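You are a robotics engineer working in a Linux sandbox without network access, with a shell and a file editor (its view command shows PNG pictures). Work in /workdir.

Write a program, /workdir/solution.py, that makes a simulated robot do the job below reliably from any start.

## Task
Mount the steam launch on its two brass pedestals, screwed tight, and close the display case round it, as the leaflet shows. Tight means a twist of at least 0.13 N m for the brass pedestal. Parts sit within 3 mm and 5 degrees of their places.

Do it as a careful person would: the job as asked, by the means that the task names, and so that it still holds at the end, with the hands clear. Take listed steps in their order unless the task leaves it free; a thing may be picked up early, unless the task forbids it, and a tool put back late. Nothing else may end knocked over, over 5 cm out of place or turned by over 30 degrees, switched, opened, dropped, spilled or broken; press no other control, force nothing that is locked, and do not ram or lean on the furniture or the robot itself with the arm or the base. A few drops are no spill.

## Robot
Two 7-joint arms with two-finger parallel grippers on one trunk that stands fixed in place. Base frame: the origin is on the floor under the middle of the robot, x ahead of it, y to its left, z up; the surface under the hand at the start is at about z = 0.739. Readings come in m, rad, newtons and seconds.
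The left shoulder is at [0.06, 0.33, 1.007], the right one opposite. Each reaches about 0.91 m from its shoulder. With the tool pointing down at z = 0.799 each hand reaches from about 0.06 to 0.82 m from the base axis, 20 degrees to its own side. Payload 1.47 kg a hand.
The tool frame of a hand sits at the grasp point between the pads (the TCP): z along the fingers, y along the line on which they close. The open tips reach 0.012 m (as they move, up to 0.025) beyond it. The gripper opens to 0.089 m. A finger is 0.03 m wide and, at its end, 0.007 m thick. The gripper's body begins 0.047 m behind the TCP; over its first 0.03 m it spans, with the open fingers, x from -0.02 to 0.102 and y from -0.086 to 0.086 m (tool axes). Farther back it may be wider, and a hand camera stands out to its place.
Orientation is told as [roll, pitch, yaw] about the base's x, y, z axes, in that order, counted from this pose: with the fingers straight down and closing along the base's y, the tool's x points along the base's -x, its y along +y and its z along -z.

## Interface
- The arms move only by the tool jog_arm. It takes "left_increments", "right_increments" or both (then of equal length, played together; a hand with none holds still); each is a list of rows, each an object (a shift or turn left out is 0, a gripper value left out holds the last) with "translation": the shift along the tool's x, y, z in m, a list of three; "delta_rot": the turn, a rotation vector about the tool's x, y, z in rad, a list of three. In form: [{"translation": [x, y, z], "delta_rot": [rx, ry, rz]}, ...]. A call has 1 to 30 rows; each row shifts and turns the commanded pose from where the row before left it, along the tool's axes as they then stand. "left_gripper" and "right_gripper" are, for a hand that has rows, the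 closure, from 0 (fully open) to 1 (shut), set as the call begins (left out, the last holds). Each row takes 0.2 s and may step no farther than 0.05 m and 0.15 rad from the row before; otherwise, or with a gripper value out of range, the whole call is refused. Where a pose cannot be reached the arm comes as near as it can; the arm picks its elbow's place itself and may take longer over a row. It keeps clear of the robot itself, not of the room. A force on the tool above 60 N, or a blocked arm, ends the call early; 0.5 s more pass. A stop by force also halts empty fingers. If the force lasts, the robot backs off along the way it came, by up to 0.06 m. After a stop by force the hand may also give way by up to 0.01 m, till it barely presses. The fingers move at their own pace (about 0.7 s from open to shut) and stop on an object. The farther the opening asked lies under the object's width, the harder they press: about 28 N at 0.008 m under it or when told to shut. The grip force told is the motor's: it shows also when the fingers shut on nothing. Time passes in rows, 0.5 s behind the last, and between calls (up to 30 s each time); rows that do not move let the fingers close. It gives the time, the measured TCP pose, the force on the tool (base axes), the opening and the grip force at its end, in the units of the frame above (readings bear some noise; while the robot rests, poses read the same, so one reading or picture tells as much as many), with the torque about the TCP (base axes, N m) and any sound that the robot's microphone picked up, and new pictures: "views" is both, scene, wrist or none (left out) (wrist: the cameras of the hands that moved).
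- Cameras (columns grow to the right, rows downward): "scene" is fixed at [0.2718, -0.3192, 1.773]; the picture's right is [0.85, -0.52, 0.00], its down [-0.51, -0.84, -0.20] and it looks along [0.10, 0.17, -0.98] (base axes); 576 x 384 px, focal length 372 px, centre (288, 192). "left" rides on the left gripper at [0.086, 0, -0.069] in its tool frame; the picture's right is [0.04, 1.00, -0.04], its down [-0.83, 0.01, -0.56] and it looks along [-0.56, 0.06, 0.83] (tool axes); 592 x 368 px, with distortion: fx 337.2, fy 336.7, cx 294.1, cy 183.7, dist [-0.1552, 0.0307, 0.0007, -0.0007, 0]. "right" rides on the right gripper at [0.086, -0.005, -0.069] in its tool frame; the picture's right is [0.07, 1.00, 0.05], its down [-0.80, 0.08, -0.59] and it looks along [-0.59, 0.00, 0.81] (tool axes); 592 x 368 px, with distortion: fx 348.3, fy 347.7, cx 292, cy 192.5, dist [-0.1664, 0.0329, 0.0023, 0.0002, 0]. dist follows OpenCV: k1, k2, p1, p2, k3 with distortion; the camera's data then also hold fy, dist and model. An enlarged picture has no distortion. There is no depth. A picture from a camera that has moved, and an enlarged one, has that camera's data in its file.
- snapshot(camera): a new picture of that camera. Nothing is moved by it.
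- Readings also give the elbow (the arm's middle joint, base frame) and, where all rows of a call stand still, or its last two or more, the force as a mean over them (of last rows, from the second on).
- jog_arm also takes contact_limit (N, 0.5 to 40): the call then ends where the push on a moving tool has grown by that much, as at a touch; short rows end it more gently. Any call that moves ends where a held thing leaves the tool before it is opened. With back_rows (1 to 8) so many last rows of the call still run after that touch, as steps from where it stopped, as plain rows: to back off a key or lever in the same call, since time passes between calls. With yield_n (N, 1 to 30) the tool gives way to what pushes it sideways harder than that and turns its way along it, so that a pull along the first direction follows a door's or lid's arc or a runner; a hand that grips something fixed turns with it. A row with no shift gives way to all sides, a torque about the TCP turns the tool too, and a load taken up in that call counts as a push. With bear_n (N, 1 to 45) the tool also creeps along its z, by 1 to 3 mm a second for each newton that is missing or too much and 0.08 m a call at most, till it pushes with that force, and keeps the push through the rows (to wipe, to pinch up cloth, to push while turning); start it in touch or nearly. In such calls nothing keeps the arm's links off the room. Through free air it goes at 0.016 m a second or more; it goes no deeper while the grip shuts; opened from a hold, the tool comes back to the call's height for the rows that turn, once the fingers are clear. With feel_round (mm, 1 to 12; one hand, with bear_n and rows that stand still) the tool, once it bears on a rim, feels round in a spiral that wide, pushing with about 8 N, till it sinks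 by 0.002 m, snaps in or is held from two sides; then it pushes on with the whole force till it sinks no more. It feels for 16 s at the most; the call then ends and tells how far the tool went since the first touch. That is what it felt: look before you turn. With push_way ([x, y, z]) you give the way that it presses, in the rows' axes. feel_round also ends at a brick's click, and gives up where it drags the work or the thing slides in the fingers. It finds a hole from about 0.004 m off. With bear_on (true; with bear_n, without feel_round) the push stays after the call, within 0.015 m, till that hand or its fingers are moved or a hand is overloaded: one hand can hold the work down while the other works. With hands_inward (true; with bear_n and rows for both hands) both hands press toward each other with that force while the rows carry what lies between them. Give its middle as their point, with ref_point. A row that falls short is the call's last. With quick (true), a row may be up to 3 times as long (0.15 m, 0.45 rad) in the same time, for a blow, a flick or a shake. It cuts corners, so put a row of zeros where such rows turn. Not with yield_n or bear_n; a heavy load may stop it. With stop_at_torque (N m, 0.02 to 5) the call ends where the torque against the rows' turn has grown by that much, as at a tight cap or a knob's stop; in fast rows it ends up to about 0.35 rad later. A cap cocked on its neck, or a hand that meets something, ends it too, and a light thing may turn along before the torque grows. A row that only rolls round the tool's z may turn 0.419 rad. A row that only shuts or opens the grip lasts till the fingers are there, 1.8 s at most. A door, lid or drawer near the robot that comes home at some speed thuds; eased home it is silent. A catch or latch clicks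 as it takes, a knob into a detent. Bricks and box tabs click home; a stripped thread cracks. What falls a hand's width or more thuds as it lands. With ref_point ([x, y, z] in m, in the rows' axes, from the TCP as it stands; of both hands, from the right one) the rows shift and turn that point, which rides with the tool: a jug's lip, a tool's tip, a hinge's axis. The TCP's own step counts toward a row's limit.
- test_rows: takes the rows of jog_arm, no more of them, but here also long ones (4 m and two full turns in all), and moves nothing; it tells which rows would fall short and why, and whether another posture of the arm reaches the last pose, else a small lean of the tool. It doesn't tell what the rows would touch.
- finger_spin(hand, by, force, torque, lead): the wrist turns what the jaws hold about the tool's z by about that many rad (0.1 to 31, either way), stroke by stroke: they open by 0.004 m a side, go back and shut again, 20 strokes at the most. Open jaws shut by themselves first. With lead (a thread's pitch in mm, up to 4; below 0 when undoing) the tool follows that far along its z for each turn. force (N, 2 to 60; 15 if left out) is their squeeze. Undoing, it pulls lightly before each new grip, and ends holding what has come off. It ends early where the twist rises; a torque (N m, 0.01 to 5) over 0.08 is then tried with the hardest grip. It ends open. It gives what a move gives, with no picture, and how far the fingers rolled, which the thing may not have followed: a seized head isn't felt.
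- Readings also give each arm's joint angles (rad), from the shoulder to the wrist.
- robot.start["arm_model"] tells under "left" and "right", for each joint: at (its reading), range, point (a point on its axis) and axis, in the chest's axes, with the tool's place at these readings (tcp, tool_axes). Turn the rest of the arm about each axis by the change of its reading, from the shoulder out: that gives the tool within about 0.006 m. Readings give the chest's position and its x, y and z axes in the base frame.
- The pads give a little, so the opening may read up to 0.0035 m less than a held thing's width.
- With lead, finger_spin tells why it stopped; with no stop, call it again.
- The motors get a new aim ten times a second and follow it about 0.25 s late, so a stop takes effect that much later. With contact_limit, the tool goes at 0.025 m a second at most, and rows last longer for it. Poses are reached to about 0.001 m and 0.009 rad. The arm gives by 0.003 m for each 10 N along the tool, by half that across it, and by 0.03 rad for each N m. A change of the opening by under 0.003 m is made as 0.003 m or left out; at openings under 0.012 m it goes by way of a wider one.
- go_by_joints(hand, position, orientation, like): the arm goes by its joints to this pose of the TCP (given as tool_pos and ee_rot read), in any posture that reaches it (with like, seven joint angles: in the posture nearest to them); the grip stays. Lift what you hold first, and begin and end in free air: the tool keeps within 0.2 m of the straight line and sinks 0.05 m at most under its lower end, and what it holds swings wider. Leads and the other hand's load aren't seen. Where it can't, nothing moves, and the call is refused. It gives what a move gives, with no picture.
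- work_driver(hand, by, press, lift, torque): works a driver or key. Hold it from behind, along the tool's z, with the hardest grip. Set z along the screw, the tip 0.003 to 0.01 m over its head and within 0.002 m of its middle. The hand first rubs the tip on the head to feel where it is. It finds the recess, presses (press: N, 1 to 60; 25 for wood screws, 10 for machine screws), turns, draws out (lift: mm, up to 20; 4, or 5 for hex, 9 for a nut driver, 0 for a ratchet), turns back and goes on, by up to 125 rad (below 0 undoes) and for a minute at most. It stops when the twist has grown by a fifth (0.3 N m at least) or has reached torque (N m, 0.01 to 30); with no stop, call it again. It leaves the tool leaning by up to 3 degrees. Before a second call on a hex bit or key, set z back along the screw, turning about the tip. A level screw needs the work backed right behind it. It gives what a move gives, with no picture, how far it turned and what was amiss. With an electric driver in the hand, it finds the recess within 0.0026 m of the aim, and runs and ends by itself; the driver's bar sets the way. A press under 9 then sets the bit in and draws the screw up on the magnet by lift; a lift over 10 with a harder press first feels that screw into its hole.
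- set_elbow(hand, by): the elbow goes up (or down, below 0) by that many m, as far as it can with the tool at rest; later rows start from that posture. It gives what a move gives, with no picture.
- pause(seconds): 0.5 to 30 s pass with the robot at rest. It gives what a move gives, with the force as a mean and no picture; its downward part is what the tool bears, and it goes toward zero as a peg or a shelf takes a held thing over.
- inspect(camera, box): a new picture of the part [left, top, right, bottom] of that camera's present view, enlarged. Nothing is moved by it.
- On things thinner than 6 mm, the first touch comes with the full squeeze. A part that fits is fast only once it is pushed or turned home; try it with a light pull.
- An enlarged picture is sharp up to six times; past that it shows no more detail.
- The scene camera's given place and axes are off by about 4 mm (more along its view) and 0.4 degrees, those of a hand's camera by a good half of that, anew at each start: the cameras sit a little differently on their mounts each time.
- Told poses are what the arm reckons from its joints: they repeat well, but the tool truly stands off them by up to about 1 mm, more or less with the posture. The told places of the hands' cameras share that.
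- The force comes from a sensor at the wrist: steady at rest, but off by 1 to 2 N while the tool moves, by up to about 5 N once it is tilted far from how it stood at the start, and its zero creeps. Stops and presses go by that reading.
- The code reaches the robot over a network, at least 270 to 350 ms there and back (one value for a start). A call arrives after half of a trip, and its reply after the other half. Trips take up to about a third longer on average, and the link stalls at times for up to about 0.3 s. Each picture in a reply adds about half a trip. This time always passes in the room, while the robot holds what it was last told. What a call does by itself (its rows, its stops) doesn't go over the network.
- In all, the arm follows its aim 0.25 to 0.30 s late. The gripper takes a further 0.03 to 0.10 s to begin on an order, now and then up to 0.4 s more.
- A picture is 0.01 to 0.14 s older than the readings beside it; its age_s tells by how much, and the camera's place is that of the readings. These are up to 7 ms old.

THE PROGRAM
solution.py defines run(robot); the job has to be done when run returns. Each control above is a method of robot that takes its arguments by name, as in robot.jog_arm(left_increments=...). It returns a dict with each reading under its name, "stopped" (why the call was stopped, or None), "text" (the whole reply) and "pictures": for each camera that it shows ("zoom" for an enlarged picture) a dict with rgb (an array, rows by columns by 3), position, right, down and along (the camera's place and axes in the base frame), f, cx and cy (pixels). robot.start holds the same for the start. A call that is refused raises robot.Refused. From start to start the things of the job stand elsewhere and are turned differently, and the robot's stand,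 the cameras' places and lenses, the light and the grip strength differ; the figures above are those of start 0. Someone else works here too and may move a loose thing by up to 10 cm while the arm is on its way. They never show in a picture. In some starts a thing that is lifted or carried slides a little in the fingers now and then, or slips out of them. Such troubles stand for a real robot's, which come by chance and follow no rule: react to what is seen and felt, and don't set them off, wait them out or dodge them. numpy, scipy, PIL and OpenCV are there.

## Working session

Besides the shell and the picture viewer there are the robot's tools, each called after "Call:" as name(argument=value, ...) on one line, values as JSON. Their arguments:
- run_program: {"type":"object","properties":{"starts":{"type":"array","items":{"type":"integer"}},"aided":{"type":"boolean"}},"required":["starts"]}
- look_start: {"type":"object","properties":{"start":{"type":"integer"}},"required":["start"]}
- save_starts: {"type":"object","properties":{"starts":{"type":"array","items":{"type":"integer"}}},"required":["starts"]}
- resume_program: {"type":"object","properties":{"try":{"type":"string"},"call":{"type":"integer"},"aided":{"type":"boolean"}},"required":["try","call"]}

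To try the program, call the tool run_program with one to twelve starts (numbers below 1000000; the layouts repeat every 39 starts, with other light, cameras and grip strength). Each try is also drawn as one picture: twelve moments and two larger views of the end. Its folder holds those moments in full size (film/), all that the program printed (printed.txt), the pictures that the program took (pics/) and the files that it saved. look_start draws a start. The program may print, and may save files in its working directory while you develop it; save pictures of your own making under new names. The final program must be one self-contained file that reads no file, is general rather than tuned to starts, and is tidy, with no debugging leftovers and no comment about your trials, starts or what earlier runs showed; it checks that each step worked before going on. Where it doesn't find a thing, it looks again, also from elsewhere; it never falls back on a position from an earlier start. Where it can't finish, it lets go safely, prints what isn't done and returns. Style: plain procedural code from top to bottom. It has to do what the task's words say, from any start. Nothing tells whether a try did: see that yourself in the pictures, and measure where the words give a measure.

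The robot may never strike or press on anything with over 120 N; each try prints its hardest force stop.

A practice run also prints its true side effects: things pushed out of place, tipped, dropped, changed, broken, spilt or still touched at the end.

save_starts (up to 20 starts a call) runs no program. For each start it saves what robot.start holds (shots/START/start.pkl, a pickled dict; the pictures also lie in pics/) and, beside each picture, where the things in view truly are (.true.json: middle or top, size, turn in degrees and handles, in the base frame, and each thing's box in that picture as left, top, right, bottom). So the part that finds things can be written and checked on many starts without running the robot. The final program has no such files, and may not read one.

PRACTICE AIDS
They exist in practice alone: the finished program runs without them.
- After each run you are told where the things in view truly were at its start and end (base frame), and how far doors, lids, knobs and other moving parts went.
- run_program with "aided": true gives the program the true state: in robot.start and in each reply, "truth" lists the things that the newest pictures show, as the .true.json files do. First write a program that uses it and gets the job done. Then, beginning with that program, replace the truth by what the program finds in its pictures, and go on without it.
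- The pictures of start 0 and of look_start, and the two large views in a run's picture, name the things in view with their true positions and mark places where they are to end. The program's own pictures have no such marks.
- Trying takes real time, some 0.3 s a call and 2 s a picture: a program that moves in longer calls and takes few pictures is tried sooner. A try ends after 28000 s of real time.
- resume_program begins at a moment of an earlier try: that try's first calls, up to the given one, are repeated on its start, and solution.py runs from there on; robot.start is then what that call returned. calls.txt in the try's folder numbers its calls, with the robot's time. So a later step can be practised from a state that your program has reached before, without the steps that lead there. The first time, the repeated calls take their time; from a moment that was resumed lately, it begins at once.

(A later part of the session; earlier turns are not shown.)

```bash
cd /workdir/dev && cat src/60_plan.py src/65_grips.py
```

```text
# ---------------------------------------------------------------- room to move

def other(hand):
    return HANDS[1 - HANDS.index(hand)]


def hand_balls(hand, width):
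    """Balls (x, y, z, radius) that fill the gripper and its camera, in the tool's frame."""
    gap, tip = width / 2 / MM, tip_length(width) / MM
    layers = ((3.5, 3.5, 3.5, 11.5, 5), (11, 4.5, 4.5, 10.5, 4), (20, 6, 6, 9, 3), (30, 8, 8, 7, 2),
              (43, 15, 14, 3, 2), (60, 21, 20, 0, 1))
    balls = [(x, side * (gap + out), tip - back, radius) for back, out, radius, span, count in layers
             for x in np.linspace(-span, span, count) for side in (-1, 1)]
    balls += [(0, side * y, z, radius) for side in (-1, 1)
              for y, z, radius in ((gap / 2 + 33, tip - 85, 20), (10, -67, 21), (28, -67, 21), (22, -92, 33))]
    balls += [(-48, -9, -90, 17), (-48, 9, -90, 17), (-46, 0, -108, 23)]
    balls += [(0, 0, -125, 42), (0, 0, -165, 45), (0, 0, -205, 48), (0, 0, -247, 50)]
    camera = carry(known["mount"][hand], -0.015 * Z) / MM
    return MM * np.array(balls + [(*camera, 26), (*(camera + (35, 0, -130)) / 2, 13)])


def arm_balls(hand, tools, width, elbow, wrist):
    """Centres of the balls that fill hand and arm at each tool pose, and their radii."""
    balls = hand_balls(hand, width)
    centres = np.einsum("nij,kj->nki", tools[:, :3, :3], balls[:, :3]) + tools[:, None, :3, 3]
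    hinge = unit(np.cross(wrist - tools[:, :3, 3], tools[:, :3, 2]))
    crank = elbow + 0.075 * unit(np.cross(wrist - elbow, Z))
    links = [wrist + 0.05 * hinge, wrist - 0.05 * hinge, crank, *np.linspace(wrist, elbow, 5)]
    return np.concatenate([centres, np.stack(links, 1)], 1), np.r_[balls[:, 3], 0.058, 0.058, 0.09, [0.065] * 5]


def distance_to(points, things):
    """About how far each point is from the nearest of the things."""
    nearest = np.full(points.shape[:-1], 1.0)
    for shape, frame in things:
        local = carry(inverse(frame), points) / known["size"]
        for solid in shape:
            corners = solid["rings"].reshape(-1, 3)
            beyond = np.maximum(corners.min(0) - local, local - corners.max(0))
            away = np.linalg.norm(np.maximum(beyond, 0), axis=-1) + np.minimum(beyond.max(-1), 0)
            near = away < 0.02 + 0.15 * np.ptp(corners, axis=0).max()
            if near.any():
                closer = np.min([(local[near] @ p[:, :3].T + p[:, 3]).max(1) for p in solid["pieces"]], 0)
                away[near] = np.maximum(away[near], closer)
            nearest = np.minimum(nearest, away)
    return nearest


def outline_points(name):
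    """Points along the edges of the box round a part, in its frame."""
    corners = corners_of(name)
    axes = [np.linspace(low, high, int((high - low) / 0.03) + 2) for low, high in zip(corners.min(0), corners.max(0))]
    return np.stack(np.meshgrid(*axes), -1).reshape(-1, 3)


def room(hand, tools, width, ignore=(), load=None, parked=True):
    """For each tool pose, the gap between the arm (and the load's points, in the tool's frame) and all else.

    The other arm counts as parked, or as where it is now.
    """
    tools = np.reshape(tools, (-1, 4, 4))
    centres, radii = arm_balls(hand, tools, width, *postures(hand, tools)[2:])
    if load is not None:
        centres = np.concatenate([np.einsum("nij,kj->nki", tools[:, :3, :3], load) + tools[:, None, :3, 3], centres], 1)
        radii = np.r_[np.zeros(len(load)), radii]
    things = things_but(*ignore, *known["held"].get(hand, ())[:1]) + [(SURROUNDINGS, known["at"]["board"])]
    gaps = distance_to(centres, things)
    for side, girth, count in ((hand, 0.11, -8), (other(hand), 0.14, None)):
        column = centres[:, :count] - shoulder_of(side)
        column[..., 2] = np.maximum(column[..., 2], 0)
        gaps[:, :count] = np.minimum(gaps[:, :count], np.linalg.norm(column, axis=-1) - girth)
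    if not parked or other(hand) in known["parked"]:
        joints = (postures(other(hand), known["parked"][other(hand)])[0][0] if parked else joints_of(other(hand)))
        elbow, wrist, tool = arm_at(other(hand), joints)
        theirs, their_radii = arm_balls(other(hand), tool[None], opening(other(hand)), elbow[None], wrist[None])
        between_arms = cdist(centres.reshape(-1, 3), theirs[0, -30:]) - their_radii[-30:]
        gaps = np.minimum(gaps, between_arms.min(1).reshape(gaps.shape) - 0.03)
    return (gaps - radii).min(1)


def ease(hand, tools):
    """For each tool pose, how well the arm reaches it: under 0 not at all, 1 with all to spare."""
    joints, spare, _, wrist = postures(hand, tools)
    out = np.linalg.norm((wrist - shoulder_of(hand))[:, :2], axis=1)
    return np.min([(spare - 0.004) / 0.04, (out - 0.12) / 0.1, (3.08 - joints[:, 3]) / 0.4,
                   (2.0 - np.abs(joints[:, 0])) / 0.3, (1.9 - np.abs(joints[:, 4])) / 0.4,
                   (joints[:, 5] - 0.3) / 0.3, (2.7 - joints[:, 5]) / 0.3,
                   (3.02 - np.abs(joints[:, 6])) / 0.2, np.ones(len(spare))], 0)


def load_points(hand):
    if hand not in known["held"]:
        return None
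    name, grip = known["held"][hand]
    return carry(grip, outline_points(name))


def swings(hand, goal):
    """Ways to the goal that turn the tool as the joints would: with the TCP going straight, if it can, and round."""
    start, first, last = known["aim"][hand], joints_of(hand), postures(hand, goal)[0][0]
    count = int(np.abs(last - first).max() / 0.12 + apart(start, goal)[0] / 0.06) + 2
    curved = np.array([start, *(arm_at(hand, joints)[2] for joints in np.linspace(first, last, count)[1:-1]), goal])
    straight = curved.copy()
    shares = np.linspace(0, 1, count)
    if known["held"].get(hand, [""])[0] in PEDESTALS:  # what can roll is brought off the table's edge before it is turned
        shares = np.minimum(np.arange(count) / (1 + apart(start, goal)[0] // 0.06), 1)
    straight[:, :3, 3] = start[:3, 3] + np.outer(shares, (goal - start)[:3, 3])
    for swing, height in product((straight, curved), min(start[2, 3], goal[2, 3]) + np.arange(0, 0.33, 0.025)):
        corners = np.array([raised(frame, max(0, height - frame[2, 3])) for frame in swing])
        for _ in range(3):
            joints, spare, _, wrist = postures(hand, corners)
            inward = unit((shoulder_of(hand) - wrist) * (1, 1, 0))
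            corners[:, :3, 3] += inward * np.maximum(0.006 - spare, 0)[:, None]
        if swing is curved or (ease(hand, corners).min() > 0 and np.abs(np.diff(joints, axis=0)).max() < 0.3):
            corners = [start, *corners, goal]
            yield [frame for a, b in zip(corners, corners[1:]) if sum(apart(a, b)) > 1e-6
                   for frame in line(a, b, 0.02)] or [goal]


def way_to(hand, goal, width):
    """Poses that lead to the goal: up, across and down, no higher than needed. None if there is no free way."""
    start, load = known["aim"][hand], load_points(hand)
    ends = room(hand, [start, goal], width, load=load, parked=False)
    least, best = 0.021, None
    for path in swings(hand, goal):
        places = np.array(path)[:, :3, 3]
        wanted = np.min([gap - 0.003 + 0.1 * np.linalg.norm((places - end[:3, 3])[:, :2], axis=1)
                         for gap, end in zip(ends, (start, goal))], 0)
        gaps = room(hand, path, width, load=load, parked=False)
        lack = np.max(np.minimum(wanted, 0.03) - gaps)
        if lack < least - 0.001 and gaps.min() > min(0, ends.min() - 0.003):
            least, best = lack, thinned(start, path) + [goal]
        if least <= 0:
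            break
    return best


def thinned(start, path):
    """As few poses of the path as make rows of an allowed length."""
    kept = [start]
    for frame, following in zip(path, path[1:]):
        distance, angle = apart(kept[-1], following)
        if distance > 0.042 or angle > 0.14 or angle_between(frame[:3, 3] - kept[-1][:3, 3],
                                                               following[:3, 3] - frame[:3, 3]) > 0.6:
            kept.append(frame)
    return kept[1:] + path[-1:]


def raise_elbow(hand, slack):
    """Bring the arm back to its upright posture if it has drifted and the tool has room to sway."""
    tool, joints, reading = tool_pose(hand), joints_of(hand), known["reading"]
    wanted, _, elbow, _ = (part[0] for part in postures(hand, tool))
    wanted = joints + wrap(wanted - joints)
    sway = apart(arm_at(hand, joints)[2], arm_at(hand, (joints + wanted) / 2)[2])
    drifted = np.linalg.norm(elbow - reading[hand + "_elbow"]) > slack or abs(joints[2]) > 0.6
    if drifted and room(hand, tool, opening(hand), load=load_points(hand), parked=False) > np.dot(sway, (1, 0.1)) + 0.003:
        act("go_by_joints", hand=hand, position=reading[hand + "_tool_pos"], orientation=reading[hand + "_ee_rot"],
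            like=wanted.tolist())
        known["aim"][hand] = tool_pose(hand)
        print("   elbow", hand, joints.round(2), joints_of(hand).round(2), mm(sway), rel(tool, tool_pose(hand)))  # DEV


def rise_clear(hand, width):
    """Go up till the hand, opened that wide, and its load are clear of everything."""
    heights = np.arange(0, 0.2, 0.01)
    tools = [raised(known["aim"][hand], height) for height in heights]
    if first := np.argmax(room(hand, tools, width, load=load_points(hand), parked=False) > 0.008):
        lift(hand, heights[first])


def travel(hand, goal, width=None):
    """Go to the goal through free air, in stages so short that the elbow can't drift to the wall or the table."""
    if width and width > opening(hand) + 0.003:
        rise_clear(hand, width)
    path = way_to(hand, goal, width or opening(hand))
    if not path:
        raise Trouble(f"the {hand} hand finds no free way")
    joints, _, elbows, wrists = postures(hand, [known["aim"][hand], *path])
    elbows, wrists = carry(inverse(known["at"]["board"]), [elbows, wrists])
    slack = np.clip(np.minimum(elbows[1:, 1] + WALL * MM - 0.15, wrists[1:, 2] - 0.12), 0.025, 0.2)
    drift = np.cumsum(np.abs(np.diff(joints, axis=0)) @ (0.1, 0, 0, 0, 0.02, 0, 0.03) / slack)
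    for stage in np.split(np.arange(len(path)), np.flatnonzero(np.diff(drift // 1)) + 1):
        raise_elbow(hand, slack[stage[0]:].min() / 2)
        if not follow(hand, [path[i] for i in stage], width):
            raise Trouble(f"the {hand} hand was stopped on its way")
    steady(hand, 0.85)


def is_parked(hand):
    return known["parked"].get(hand) is known["aim"][hand]


def park(hand):
    """Put the hand aside, as far out as the room allows; with a load, over where it took that."""
    if hand in known["held"]:
        travel(hand, known["lifted"])
    elif not is_parked(hand):
        side = 1 if hand == "left" else -1
        options = np.array([(out, yaw) for out in np.arange(-0.3, 0.8, 0.1) for yaw in np.arange(0, 6.2, 0.3)])
        poses = [shift(shoulder_of(hand) + 0.31 * level(side * out) + 0.06 * Z) @ turn(yaw * Z)
                 @ pose(TOOL_DOWN, (0, 0, 0)) for out, yaw in options]
        merit = (options[:, 0] + 2 * ease(hand, poses) - 0.3 * effort(hand, poses)
                 + 100 * np.minimum(room(hand, poses, FULL_OPENING), 0.05))
        travel(hand, poses[np.argmax(merit)])
        known["parked"][hand] = known["aim"][hand]


def effort(hand, tools):
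    """How far the joint that turns most has to go to each tool pose."""
    return np.abs(postures(hand, tools)[0] - joints_of(hand)).max(1)


def viewing_pose(hand, target, way, slant, distance):
    """The tool pose whose camera looks at the target, heading that way and slanting off the vertical."""
    along = np.sin(slant) * level(way) - np.cos(slant) * Z
    right = level(way + np.pi / 2)
    eye = pose(np.transpose([right, np.cross(along, right), along]), target - distance * along)
    return eye @ turn(-0.1 * X) @ inverse(known["mount"][hand])


def best_view(hand, name, points, distance, slant, ways=(), unlike=()):
    """The tool pose and heading of a free view of the points, near one of the ways; None if there is none."""
    points = np.reshape(points, (-1, 3))
    headings = np.arange(0, 6.2, np.pi / 12) + sum(ways[:1])
    options = np.array([(way, max(slant + more, 0.05), distance + farther) for way in headings
                        for more in (0, -0.2, 0.2, 0.4) for farther in (0, 0.05, 0.12, 0.2)])
    poses = np.array([viewing_pose(hand, points.mean(0), *option) for option in options])
    easy = ease(hand, poses)
    usable = np.flatnonzero((easy > 0.1) & (room(hand, poses, FULL_OPENING, parked=False) > 0.025))
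    if not len(usable):
        return None
    options, poses = options[usable], poses[usable]
    cost = 0.12 * effort(hand, poses) - 0.3 * easy[usable] + 1.5 * np.abs(options[:, 1] - slant) + 4 * options[:, 2]
    if ways:
        cost += np.abs(wrap(options[:, :1] - ways)).min(1)
    for earlier in unlike:
        cost += 1.5 * np.maximum(0, 1.4 - np.abs(wrap(options[:, 0] - earlier)))
    for i in np.argsort(cost)[:40]:
        view = {"told": poses[i] @ known["mount"][hand], "camera": hand}
        cost[i] -= 3 * (1 - np.mean(np.any([behind(view, points, *thing) for thing in things_but(name)], 0)))
    return next(((poses[i], options[i, 0]) for i in np.argsort(cost)[:40:3] if way_to(hand, poses[i], opening(hand))),
                None)


def go_to_see(hand, name, *wishes, **more):
    """Bring the hand's camera, or else the other one, to its best view. Gives that hand and the view's heading."""
    for looker in (hand, other(hand)):
        if looker not in known["held"]:
            park(other(looker))
            if view := best_view(looker, name, *wishes, **more):
                travel(looker, view[0], FULL_OPENING)
                return looker, view[1]
    known["lost"].add(name)
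    raise Trouble(f"there is no view of the {name}")


# ---------------------------------------------------------------- choosing grips

def tips_at(point, along, across, width):
    """The tool pose with the finger tips at the point, pointing along and closing across."""
    return pose(np.transpose([np.cross(across, along), across, along]), point - tip_length(width) * along)


def both_ways(point, along, across, width, play, cost):
    """A grip, with the camera on either side: the tool in the part's frame before and after the fingers shut."""
    return [{"tool": tool, "shut": tool, "across": across, "width": width, "wedge": 0, "open": width + play,
             "cost": cost} for tool in (tips_at(point, along, side * across, width) for side in (-1, 1))]


def foot_width():
    return sized(2 * FOOT_RADIUS * np.cos(np.pi / 12))


def foot_grips():
    """On the flats of an upright pedestal's foot, from above."""
    return [grip for flat in np.arange(6) * np.pi / 6
            for grip in both_ways(3 * MM * Z, -Z, level(flat), foot_width(), 0.011, 0)]


def upper_flat(frame):
    return level(np.round(heading(frame[2, :3]) / FLAT) * FLAT)


def side_grips(frame):
    """On the flats of a lying pedestal's foot; it swings square to fingers that come a little askew."""
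    up, grips = upper_flat(frame), []
    for lean, skew in product((0.35, 0.17, 0, -0.17), (0, -0.2, 0.2)):
        back = np.cos(lean) * up + np.sin(lean) * Z
        tips = (2.8 * MM - foot_width() / 2 + 0.015 * abs(np.sin(lean))) * up + (0.015 * np.cos(lean) - 0.5 * MM) * Z
        grips += [dict(grip, tool=turn_about(0.005 * Z, skew * up) @ grip["tool"])
                  for grip in both_ways(tips, -back, np.cross(Z, up), foot_width(), 0.011, 3 * abs(skew))]
    return grips


def any_grips(frame):
    """Any way to get hold of a pedestal: on two flats or end to end, with any part of the finger tips."""
    up, grips = frame[2, :3], []
    pinches = [(level(i * FLAT), foot_width(), FOOT_HEIGHT / 2) for i in range(6)]
    for across, width, height in pinches + [(Z, sized(PEDESTAL_HEIGHT), PEDESTAL_HEIGHT / 2)]:
        if abs(across @ up) < 0.6:
            aside = unit(np.cross(across, up))
            for lean, off, depth in product(np.linspace(-1, 1, 11), (0, -0.01, 0.01), (0.002, 0.005, 0.009)):
                along = np.sin(lean) * aside + np.cos(lean) * np.cross(across, aside)
                grips += both_ways(sized(height) * Z + depth * along + off * np.cross(across, along), along, across,
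                                   width, 0.009, abs(lean) / 2 + abs(across @ up) + 30 * abs(off) + 0.002 / depth)
    return grips


def launch_grips(most_roll=60):
    """Across the hull from above, or over the ends of the cabin's roof from any side."""
    grips = []
    for x, pitch in product((-3, -18, 12), (0, -0.25, 0.25, -0.5, 0.5)):
        along = np.sin(pitch) * X - np.cos(pitch) * Z
        grips += both_ways(sized((x, 0, DECK)) + 0.014 * along, along, Y, sized(BEAM), 0.014,
                           abs(x + 3) / 60 + abs(pitch))
    for roll in np.radians(np.arange(-most_roll, most_roll + 1, 10)):
        back, edge = np.sin(roll) * Y + np.cos(roll) * Z, np.cos(roll) * Y - np.sin(roll) * Z
        slope = np.tan(np.clip(abs(roll), 1e-6, 1.5))
        corner = (sized((-39.8, 0, 48.1)) + 2 * MM * Z
                  + np.sign(roll) * np.clip(3.7 * (1 / slope - slope), -3, 15) * MM * Y)
        grips += both_ways(corner - np.sign(roll) * 0.015 * edge, -back, X, sized(49), 0.008, 1 + abs(roll))
    return grips


def keel_grips():
    """On the keel and the cabin's roof of a launch that lies on its side."""
    grips = []
    for side, lean in product((-1, 1), (0, -0.3, 0.3)):
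        along = np.sin(lean) * X + side * np.cos(lean) * Y
        grips += both_ways(sized((-22, 0, (KEEL + ROOF) / 2)) + 0.008 * along, along, Z, sized(ROOF - KEEL), 0.01,
                           2.5 + abs(lean))
    return grips


def edge_grips(point, outward, lean, depth, cost):
    """On a pane's edge, leaning in the pane's plane."""
    along = np.sin(lean) * np.cross(Y, outward) - np.cos(lean) * outward
    return both_ways(point + depth * (1 - 0.35 * abs(lean)) * along, along, Y, sized(PANE_THICKNESS), 0.013,
                     cost + 12 * abs(point[0]) + abs(lean))


def pane_grips(name):
    """On the top edge of a standing pane. A fallen one is taken by any edge, with a finger scooping under it."""
    half, height = sized((PANE_LENGTH[kind_of(name)] / 2, PANE_HEIGHT))
    edges = [(height * Z + share * half * X, Z) for share in (0, -0.3, 0.3, -0.6, 0.6)]
    if known["at"][name][2, 2] > 0.99:
        return [grip for edge in edges for lean in np.linspace(-0.8, 0.8, 9) for grip in edge_grips(*edge, lean, 0.028, 0)]
    edges += [(height * Z + side * (half - 0.01) * X, Z) for side in (-1, 1)]
    edges += [(share * height * Z + side * half * X, side * X) for side in (-1, 1) for share in (0.6, 0.85)]
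    grips = []
    for (point, outward), flip, lean, depth, scoop in product(edges, (np.eye(4), flipped(np.eye(4))),
                                                              np.linspace(-0.8, 0.8, 5), (0.025, 0.015, 0.009),
                                                              (0, 0.25, 0.5, 0.7, 0.9)):
        upper = np.copysign(1, (known["at"][name] @ flip)[2, 1]) * Y
        wedge = round((depth * np.cos(lean) + 0.012 * abs(lean)) * np.tan(scoop) / 0.004) * 0.004
        tilt = flip @ turn_about(point, scoop * np.cross(outward, upper)) @ shift((wedge / 2 + 0.007 * scoop) * upper)
        grips += [dict(grip, tool=tilt @ grip["tool"], wedge=wedge + 0.004 * scoop, open=grip["open"] + wedge)
                  for grip in edge_grips(point, outward, lean, depth, 2.5 * scoop + 0.025 / depth - 1)]
    return grips


def knob_grips():
    grips = []
    for yaw in np.arange(12) * np.pi / 12:
        for lean in (0, -0.25, 0.25, -0.5, 0.5):
            along = np.sin(lean) * level(yaw) - np.cos(lean) * Z
            grips += both_ways(sized(26.2) * Z + (0.009 - 0.005 * abs(lean)) * along, along, level(yaw + np.pi / 2),
                               sized(2 * KNOB_RADIUS), 0.014, 1.5 * abs(lean) + 0.3 * abs(np.cos(yaw)))
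    return grips


def way_out(frame, grip):
    """The direction from which the fingers come to a part: from above, as far as the gripped faces allow."""
    across = frame[:3, :3] @ grip["across"]
    way = Z - abs(across[2]) * (frame @ grip["tool"])[:3, 2]
    return unit(way - way @ across * across)


def merit_of(hand, tools, width, ignore=(), rise=0.04, ups=Z):
    """How good it is to come down from the rise to each tool pose: 0 at best, under -50 if it can't be done."""
    tools = np.reshape(tools, (-1, 4, 4))
    easy = np.minimum(ease(hand, tools), ease(hand, raised(tools, rise, ups)))
    merit = np.full(len(tools), -100.0)
    free, ups = easy > 0, np.broadcast_to(ups, (len(tools), 3))
    for height in np.unique(np.minimum((0, 0.015, 0.04, 0.07), rise)):
        free[free] = room(hand, raised(tools, height, ups)[free], width, ignore) > 0.5 * MM
    gaps = room(hand, raised(tools, 0.008, ups)[free], width, ignore)
    merit[free] = 100 * np.minimum(gaps - 0.01, 0) - 2 * (1 - easy[free]) ** 3
    for failed in known["failed"]:
        merit -= 1.5 * np.exp(-np.sum(((tools - failed) * (1, 1, 2, 30)) ** 2, (1, 2)))
    return merit


def plan_carry(name, grips, goals, rise=0.04, costs=0):
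    """The best hand and grip, and their merit, for taking the part to one of the goals; None if there is no way."""
    frame, plans = known["at"][name], []
    tools, shut, widths, prices = (np.array([grip[key] for grip in grips]) for key in ("tool", "shut", "open", "cost"))
    tools, ups = frame @ tools, np.array([way_out(frame, grip) for grip in grips])
    for hand, width in product(HANDS, np.unique(widths)):
        chosen = np.flatnonzero(widths == width)
        chosen = chosen[room(hand, tools[chosen], width) > -0.002]
        merit = merit_of(hand, tools[chosen], width, [name], ups=ups[chosen]) - prices[chosen]
        chosen, merit = chosen[merit > -50], merit[merit > -50]
        if len(chosen) and len(goals):
            placing = merit_of(hand, np.array(goals)[:, None] @ shut[chosen], width, [name], rise)
            merit += np.max(placing.reshape(len(goals), -1) - np.reshape(costs, (-1, 1)), 0)
        if np.any(merit > -50):
            plans.append((hand, grips[chosen[merit.argmax()]], merit.max()))
    print("   plan", name, [(p[0], round(float(p[2]), 2), round(float(p[1]["cost"]), 2)) for p in sorted(plans, key=lambda plan: -plan[2])[:3]])  # DEV
    return max(plans, key=lambda plan: plan[2], default=None)


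def plan_launch(name):
    return plan_carry(name, launch_grips(), [launch_goal()], 0.1)


def plan_pane(name, side):
    return plan_carry(name, pane_grips(name), slot_frames(name, side), sized(POST_TOP - FLOOR) + 0.012)


def plan_lid(name):
    return plan_carry(name, knob_grips(), lid_goals(), 0.035)
```

```bash
cd /workdir/dev && cat src/80_handle.py src/81_relay.py src/82_pedestal.py
```

```text
# ---------------------------------------------------------------- taking and placing

def holder(name):
    return next((hand for hand, held in known["held"].items() if held[0] == name), None)


def tool_for(hand, frame):
    """The tool pose that brings the held part to the frame."""
    return frame @ inverse(known["held"][hand][1])


def bottom_of(name, frame):
    return carry(frame, corners_of(name))[:, 2].min()


def take(hand, name, grip):
    """Come down on the part and grip it."""
    park(other(hand))
    frame = known["at"][name]
    tool, up = frame @ grip["tool"], way_out(frame, grip)
    depths = (carry(frame, corners_of(name)) - carry(tool, tip_length(grip["open"]) * Z)) @ up
    rise = depths.max() + np.abs(up @ tool[:3, :2]) @ (0.015, grip["open"] / 2) + 0.012
    travel(hand, raised(tool, rise, up), grip["open"])
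    freedom = np.r_[0.002 * np.abs(grip["across"]) + (0.02 if name in RACK else 0.2) * MM, 1e-4, 1e-4, 1e-4]
    if not glance(hand, name, freedom, least=0.4):
        known["failed"].append(tool)
        known["lost"].add(name)
        raise Trouble(f"the {name} has moved")
    tool = known["at"][name] @ grip["tool"]
    glide(hand, raised(tool, rise - 0.006, up))
    if lower(hand, rise - 0.006, 4, up=up) or over(tool_pose(hand), tool, up) < 0.003:
        set_fingers(hand, 0)
    print("   grip", name, hand, mm(opening(hand)), mm(grip["width"]), mm(grip["wedge"]), rel(tool, tool_pose(hand)), force(hand))  # DEV
    if abs(opening(hand) - grip["width"] - grip["wedge"] / 2) > 0.0015 + 0.1 * grip["width"] + grip["wedge"] / 2:
        known["failed"].append(tool)
        set_fingers(hand, grip["open"])
        move(hand, raised(tool, rise, up), 0.012)
        raise Trouble(f"the fingers did not get hold of the {name}")
    pinch = inverse(tool_pose(hand)) @ tool @ shift(0.015 * Z)
    square = shift(-pinch[1, 3] * Y) @ turn_about(pinch[:3, 3], np.cross(pinch[:3, 1], Y))
    known["held"][hand] = name, square @ pinch @ inverse(grip["shut"] @ shift(0.015 * Z))
    known["width"], known["taken"][name] = grip["width"], known["at"][name]
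    known["mounted"].pop(name, None)


def lift_off(hand, height=0.03):
    """Raise the part that was just gripped, first drawing it out from under anything that overhangs it."""
    name, grip = known["held"][hand]
    start, frame = known["aim"][hand], known["taken"][name]
    points = place(frame, SKINS[kind_of(name)][0][:250])

    def snag(draw):
        steps = np.r_[np.linspace(0 * draw, draw, 4), draw + np.outer(np.arange(0.01, 0.11, 0.01), Z)]
        gaps = np.minimum(distance_to(points + steps[:, None], things_but(name, "board")).min(1),
                          room(hand, shift(steps) @ start, opening(hand)))
        return np.sum(np.maximum(min(gaps[0], 0) - 0.003 - gaps, 0)) + 0.02 * np.linalg.norm(draw)

    if snag(0 * Z):
        draw = min((reach * (level(way) + 0.15 * Z) for reach in (0, 0.015, 0.035, 0.07)
                    for way in np.arange(0, 6.2, 0.4)), key=snag)
        print("   draw", mm(draw), snag(0 * Z), snag(draw))  # DEV
        move(hand, shift(draw) @ start, 0.005, contact_limit=12)
    sag = max(0, bottom_of(name, frame) - bottom_of(name, start @ grip))
    lift(hand, height + sag, 0.008 if name in RACK else 0.012)
    known["lifted"] = known["aim"][hand]


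def fetch(name, make_plan, rearrange):
    """Find the part and grip it as planned, rearranging it for as long as there is no plan. Gives the hand."""
    for _ in range(4):
        if name not in known["mounted"]:
            find((make_plan(name) or [nearer_hand(middle_of(name))])[0], name)
        if plan := make_plan(name):
            take(plan[0], name, plan[1])
            return plan[0]
        if not rearrange(name):
            break
    raise Trouble(f"there is no way to carry the {name}")


def bring(hand, tool):
    park(other(hand))
    travel(hand, tool)


def look_in_hand(hand, freedom=LOOSE, view=None):
    """Measure how the held part sits in the fingers: it may have slid down or swung between them."""
    name = known["held"][hand][0]
    before, tool = known["at"][name], tool_pose(hand)
    view = view or close_up(hand, carry(raised(before, -0.003), outline_points(name)), 0.012)
    stride = 0.002 if name in PEDESTALS else 0.004
    swings = np.arange(0, 0.4, 2 * stride / np.ptp(corners_of(name), axis=0).max())
    frame, support = before, 0
    for swing, drop in product(np.outer(swings, (1, -1)).ravel()[1:], stride * np.arange(7)):
        guess = turn_about(carry(tool, 0.015 * Z), swing * tool[:3, 1]) @ raised(before, -drop)
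        fitted = fit(name, guess, [view], 0.45 * stride, freedom)
        if fitted[1] > support + 0.02:
            frame, support = fitted
        if support > (0.7 if swing else 0.92):
            break
    print("   in hand", name, round(support, 2), rel(before, frame), err(name, frame))  # DEV
    if support < 0.55:
        raise Trouble(f"the {name} does not sit in the fingers as it should")
    known["at"][name], known["held"][hand] = frame, (name, inverse(tool) @ frame)


def come_to_watch(hand):
    """A hand's own camera sees its pane only edge on, so the other hand comes to look at its face, if it can."""
    name = known["held"][hand][0]
    frame = known["at"][name]
    points = np.concatenate([carry(raised(frame, height), outline_points(name)) for height in (0, -0.04)])
    stand = best_view(other(hand), name, points, 0.28, 0.9, ways=[heading(side * frame[:3, 1]) for side in (-1, 1)])
    print("   watch", stand and (round(stand[1], 2), stand[0][:3, 3].round(2)))  # DEV
    if stand:
        travel(other(hand), stand[0], FULL_OPENING)


def watch_pane(hand):
    """Measure, against the posts in the other hand's picture, how the pane sits in the fingers."""
    if not is_parked(other(hand)):
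        name = known["held"][hand][0]
        view = close_up(other(hand), carry(raised(known["at"][name], -0.02), outline_points(name)), 0.04)
        base, support = fit("base", known["at"]["base"], [view], 0.002, (0.002,) * 3 + (0.004,) * 3)
        print("   watch base", round(support, 2), rel(known["at"]["base"], base))  # DEV
        if support > 0.55:
            view["told"] = known["at"]["base"] @ inverse(base) @ view["told"]
        look_in_hand(hand, (0.01, 1e-5, 0.01, 1e-5, 0.2, 1e-5), view)


def check_base(hand):
    before = known["at"]["base"]
    if not glance(hand, "base", CREEPING, SLIDING):
        find(other(hand), "base")
        park(other(hand))
    if np.any(np.greater(apart(before, known["at"]["base"]), (0.01, 0.07))):
        raise Trouble("the base has moved")


def let_go(hand, play, rise):
    relieve(hand)
    del known["held"][hand]
    set_fingers(hand, opening(hand) + play)
    glide(hand, raised(known["aim"][hand], rise), 0.02)


def handiest(hand, goals, rise, costs=0):
    """Which of the frames the hand can best bring its part to."""
    tools = tool_for(hand, np.array(goals))
    return np.argmax(merit_of(hand, tools, opening(hand) + 0.012, rise=rise) - costs - 0.03 * effort(hand, tools))


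def confirm(hand, name, goal):
    """Look whether a part that was let go sits at its goal in the case. Of a pane, only the upper rim shows well."""
    seat = inverse(known["at"]["base"]) @ goal
    known["at"][name] = goal
    views = look_round(hand, name, carry(goal, outline_points(name)), 0.28, (0.35, 0.65), 0.03)
    base, base_support = fit("base", known["at"]["base"], views, 0.003, LEVEL)
    part, freedom = (kind_of(name) + " rim", (0.002, 0.002, 0.01, 1e-5, 0.02, 0.1)) if name in RACK else (name, LOOSE)
    known["at"][name], support = fit(part, base @ seat, views, 0.0015, freedom)
    print("confirm", name, round(base_support, 2), round(support, 2), rel(base @ seat, known["at"][name]))  # DEV
    known["lost"] |= {thing for thing, seen in (("base", base_support), (name, support)) if seen < 0.5}
    if known["lost"] & {"base", name} or not sits_at(name, base @ seat):
        raise Trouble(f"the {name} does not sit in its place")
    base[2, 3] = known["at"]["base"][2, 3]
    known["at"].update({"base": base, name: base @ seat})
    known["mounted"][name] = seat


def height_over(name, goal):
    return over(known["at"][name], goal)


def feel_in(hand, goal, depth, offsets, look=look_in_hand):
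    """Lower the held part from just over the depth above its goal till it enters, trying each offset (mm, mm, rad).

    A part that catches at one end swings in the fingers with hardly any force, so it is looked at each time.
    """
    name = known["held"][hand][0]
    look(hand)
    for x, y, yaw in offsets:
        mouth = raised(goal @ nudge((x * MM, y * MM, 0, 0, 0, yaw)), depth)
        glide(hand, raised(tool_for(hand, mouth), 0.005), 0.01)
        print("   over", rel(mouth, known["at"][name]))  # DEV
        lower(hand, 0.015, 4)
        look(hand)
        print("   feel", (x, y, yaw), rel(raised(goal, depth), known["at"][name]), force(hand), known["reading"][hand + "_wrist_torque"])  # DEV
        if height_over(name, mouth) < -min(0.006, 0.55 * depth) and apart(mouth, known["at"][name])[1] < 0.04:
            return
        glide(hand, raised(known["aim"][hand], mouth[2, 3] + 0.007 - bottom_of(name, known["at"][name])), 0.01)
    raise Trouble(f"the {name} does not go in")




# ---------------------------------------------------------------- putting parts aside

def open_places(name, attitudes, prices=(0, 0)):
    """Frames in which the part would rest free on the board in one of the attitudes, and their costs."""
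    board, places, costs = known["at"]["board"], [], []
    obstacles = things_but(name, "board") + [(SHAPES["board"][1:], board)]
    spots = spot(board, [(x, y, 1) for x in range(-120, 121, 20) for y in range(-320, 321, 20)])
    gaps = distance_to(spots + 0.003 * Z, obstacles)
    brink = np.maximum(0, -0.04 - carry(inverse(board), spots)[:, 0])
    merit = np.minimum(gaps, 0.07) - 0.05 * cdist(spots, [middle_of("base"), middle_of(name)]).sum(1) - 0.3 * brink
    for _ in range(9):
        best = merit.argmax()
        merit[np.linalg.norm(spots - spots[best], axis=1) < 0.05] = -1
        for (attitude, price), yaw in product(zip(attitudes, prices), np.arange(12) * np.pi / 6):
            frame = resting(name, (turn(yaw * Z) @ attitude)[None, :3, :3], spots[[best]])[0]
            if distance_to(carry(frame, outline_points(name)), obstacles).min() > 0.012:
                places.append(frame)
                costs.append(price + 3 * np.linalg.norm(spots[best] - middle_of(name)) + 12 * brink[best])
    return np.array(places), np.array(costs)


def set_down(hand, goals, costs=0):
    """Set the held part down in the handiest of the frames; for a pane, these are in the rack."""
    name = known["held"][hand][0]
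    goal = goals[handiest(hand, goals, 0.04, costs)]
    bring(hand, raised(tool_for(hand, goal), 0.02 if name in PEDESTALS else 0.04))
    if name in RACK:
        with suppress(Trouble):
            come_to_watch(hand)
            watch_pane(hand)
        feel_in(hand, goal, sized(RACK_DEPTH), [(0, y, 0) for y in (0, 1.3, -1.3, 2.6, -2.6)], lambda _: None)
    lower(hand, height_over(name, goal) + 0.008, 2.5)
    print("   down", goal[2, 2].round(2), rel(goal, known["at"][name]), force(hand))  # DEV
    let_go(hand, 0.012, 0.05)


def put_back(hand):
    name = known["held"][hand][0]
    set_down(hand, rack_frames(name) if name in RACK else [known["taken"][name]])


def relay(name, grips, goals, costs=0):
    """Take the part to one of the frames. False if there is no way."""
    if plan := len(goals) and plan_carry(name, grips, goals, costs=costs):
        take(plan[0], name, plan[1])
        lift_off(plan[0])
        set_down(plan[0], goals, costs)
    return bool(plan)


def stand_up(name):
    """Lean a lying pedestal on its foot's rim so that it drops upright; failing that, lay it in the open."""
    frame = known["at"][name]
    leaning = [turn(tilt * np.cross(upper_flat(frame), Z)) for tilt in (0.25, 0.4, 0.55)]
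    if abs(frame[2, 2]) < 0.5 and relay(name, side_grips(frame), *open_places(name, leaning, (0.5, 0.8, 1.1))):
        return True
    toppling = [turn(2.4 * level(way)) for way in (0, 4 * FLAT)]
    return relay(name, any_grips(frame), *open_places(name, toppling if frame[2, 2] < -0.7 else [frame]))


def lay_out_launch(name):
    """Lay the launch on its side where it can be taken to its pedestals."""
    frame = known["at"][name]
    places, costs = open_places(name, [turn(np.copysign(1.1, frame[2, 1]) * X)])
    for i, candidate in enumerate(places):
        known["at"][name] = candidate
        costs[i] -= (plan_launch(name) or (0, 0, -20))[2]
    known["at"][name] = frame
    return relay(name, launch_grips(100) + keel_grips(), places, costs)


def rack_pane(name):
    return relay(name, pane_grips(name), rack_frames(name))


# ---------------------------------------------------------------- the pedestals

def upright(name):
    return known["at"][name][2, 2] > 0.85


def screwing_pose(seat, yaw):
    """The tool pose for a pedestal that stands at the seat, with the camera heading that way."""
    return tips_at(seat + 3.5 * MM * Z, -Z, level(yaw - np.pi / 2), foot_width())


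def free_sector(hand, seat):
    """The first heading and the size of the widest clockwise swing that the hand can make round the seat."""
    step = np.pi / 36
    yaws = heading(shoulder_of(hand) - seat) - step * np.arange(1, 72)
    tools = np.array([screwing_pose(seat + 0.001 * Z, yaw) for yaw in yaws])
    posts = distance_to(np.array([carry(tool, hand_balls(hand, 0.036)[:, :3]) for tool in tools]),
                        [(SHAPES["base"][2:6], known["at"]["base"])]) - hand_balls(hand, 0.036)[:, 3]
    free = (ease(hand, tools) > 0.2) & (posts.min(1) > 0.008) & (room(hand, tools, 0.036, ["base", *PEDESTALS]) > 0.01)
    runs = ndimage.label(free)[0]
    widest = np.flatnonzero(runs == np.argmax(np.bincount(runs, minlength=2)[1:]) + 1)
    return (yaws[widest[0]], step * (len(widest) - 1)) if len(widest) else (0, 0)


def seat_of(name):
    return spot(known["at"]["base"], (PEDESTALS[name] * STUD_X, 0, FLOOR))


def stroke_for(hand, name):
    """The heading at which the strokes begin, and their length: a whole number of the foot's flats."""
    first, size = free_sector(hand, seat_of(name))
    stroke = min(size // FLAT - 1, 6) * FLAT
    return first - (size - stroke - FLAT) / 2 - 0.2 * FLAT, stroke


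def plan_screwing(name):
    """The best hand and grip for taking an upright pedestal and screwing it down; None if there is no way."""
    if not upright(name):
        return None
    plans, grips = [], foot_grips()
    tools = known["at"][name] @ np.array([grip["tool"] for grip in grips])
    for hand in HANDS:
        first, stroke = stroke_for(hand, name)
        merit = (merit_of(hand, tools, grips[0]["open"], [name]) - 0.05 * effort(hand, tools) + stroke
                 + ease(hand, raised(screwing_pose(seat_of(name), first - stroke / 2), 0.1))
                 + 10 * on_stud(name) * tools[:, :3, 0] @ level(first))
        if stroke > 0.9 * FLAT and merit.max() > -50:
            plans.append((merit.max(), hand, grips[merit.argmax()]))
    return max(plans, key=lambda plan: plan[0])[1:] if plans else None


def put_on_stud(hand, name, yaw):
    """Lower the held pedestal till the stud is in its bore."""
    bring(hand, raised(screwing_pose(seat_of(name), yaw), 0.125))
    check_base(hand)
    glide(hand, raised(screwing_pose(seat_of(name), yaw), 0.04))
    check_base(hand)
    look_in_hand(hand)
    frame = known["at"][name]
    goal = pose((turn(np.cross(frame[:3, 2], Z)) @ frame)[:3, :3], seat_of(name))
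    for offset in [0 * X] + [1.3 * MM * level(angle) for angle in np.arange(6) * np.pi / 3]:
        glide(hand, shift(offset + 0.015 * Z) @ tool_for(hand, goal), 0.01)
        lower(hand, 0.015, 8, 0.003)
        print("   on stud", rel(goal, known["at"][name]), force(hand))  # DEV
        if height_over(name, goal) < 0.005:
            return
    raise Trouble(f"the {name} does not go on its stud")


def spin(hand, by, step, sink=0.0, wait=0, **options):
    """Turn clockwise about the upright through the pedestal, after some rows of rest."""
    start, count = known["aim"][hand], int(abs(by) / step) + 1
    shares = np.r_[np.zeros(wait), np.arange(1, count + 1) / count]
    middle = carry(start, 0.02 * Z)
    return follow(hand, [raised(turn_about(middle, -share * by * Z) @ start, -share * sink) for share in shares],
                  **options)


def tighten(hand, stroke, idle):
    """Turn on in small steps, holding the base down. True once the twist is well over what is asked."""
    set_fingers(hand, 0)
    press(hand, 5, idle[0], 0.004)
    most = gone = 0
    while gone < stroke and (gone < 0.3 or most > 0.06):
        step = 0.08 if most < 0.11 else 0.035
        spin(hand, step, 0.03)
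        now, gone = abs(twist(hand) - idle[1]), gone + step
        print("   tight", round(now, 3), force(hand), opening(hand))  # DEV
        if now > 0.21 or (most > 0.16 and now < most - 0.03):
            return True
        most = max(most, now)
    return False


def screw_down(hand, name, stroke, idle, free):
    """Turn the pedestal stroke by stroke, gripping flat after flat, till it is tight. free tells if it is loose."""
    del known["held"][hand]
    known["aim"][hand] = tool = tool_pose(hand)
    ready = turn_about(carry(tool, 0.02 * Z), np.cross(tool[:3, 2], -Z)) @ tool
    centred = screwing_pose(known["at"][name][:3, 3] - 0.5 * MM * Z, heading(tool[:3, 0]))
    if np.any(np.greater(apart(centred @ shift(0.02 * Z), tool @ shift(0.02 * Z)), (0.0018, 0.03))):
        set_fingers(hand, foot_width() + 0.01)
        move(hand, ready := centred)
    for _ in range(int(32 / stroke) + 6):
        if free:
            free = spin(hand, stroke, 0.15, 0.0008 + PITCH * stroke / 2 / np.pi, 3, width=0, stop_at_torque=0.07)
        elif tighten(hand, stroke, idle):
            return
        else:
            free = abs(twist(hand) - idle[1]) < 0.06
        print("   stroke", free, rel(ready, tool_pose(hand)), force(hand), twist(hand), opening(hand))  # DEV
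        if abs(opening(hand) - foot_width()) > 0.002:
            raise Trouble(f"the {name} has come off its stud")
        gone = (heading(ready[:3, 0]) - heading(tool_pose(hand)[:3, 0]) + 0.5) % (2 * np.pi) - 0.5
        back = np.round(gone / FLAT - 0.3) * FLAT
        spin(hand, -back, 0.4, -0.0008, 3, width=foot_width() + 0.01)
        ready, known["aim"][hand] = raised(ready, -PITCH * back / 2 / np.pi), tool_pose(hand)
        move(hand, ready @ turn((gone - back) * Z))
    raise Trouble(f"the {name} does not get tight")


def on_stud(name):
    return upright(name) and np.linalg.norm(known["at"][name][:3, 3] - seat_of(name)) < 0.005


def mount_pedestal(name):
    if holder(name) and known["held"][holder(name)][1][2, 2] > -0.95:
        put_back(holder(name))
    hand = holder(name) or fetch(name, plan_screwing, stand_up)
    first, stroke = stroke_for(hand, name)
    print("   sector", hand, first, stroke)  # DEV
    idle, fresh = (force(hand)[2], twist(hand)), not on_stud(name)
    if fresh:
        lift_off(hand)
        idle = force(hand)[2], twist(hand)
        put_on_stud(hand, name, first)
    screw_down(hand, name, stroke, idle, fresh)
    known["at"][name] = pose(tool_pose(hand)[:3, :3] @ TOOL_DOWN, seat_of(name))
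    known["aim"][hand] = tool_pose(hand)
    set_fingers(hand, foot_width() + 0.012)
    lift(hand, 0.04)
    seen = glance(hand, "base", CREEPING, SLIDING) and glance(hand, name, (5e-4, 5e-4, 0.01, 1e-4, 1e-4, 0.2))
    lift(hand, 0.08, 0.03)
    if not seen or not on_stud(name):
        raise Trouble(f"the {name} does not sit on its stud")
    known["mounted"][name] = shift(sized((PEDESTALS[name] * STUD_X, 0, FLOOR)))
```

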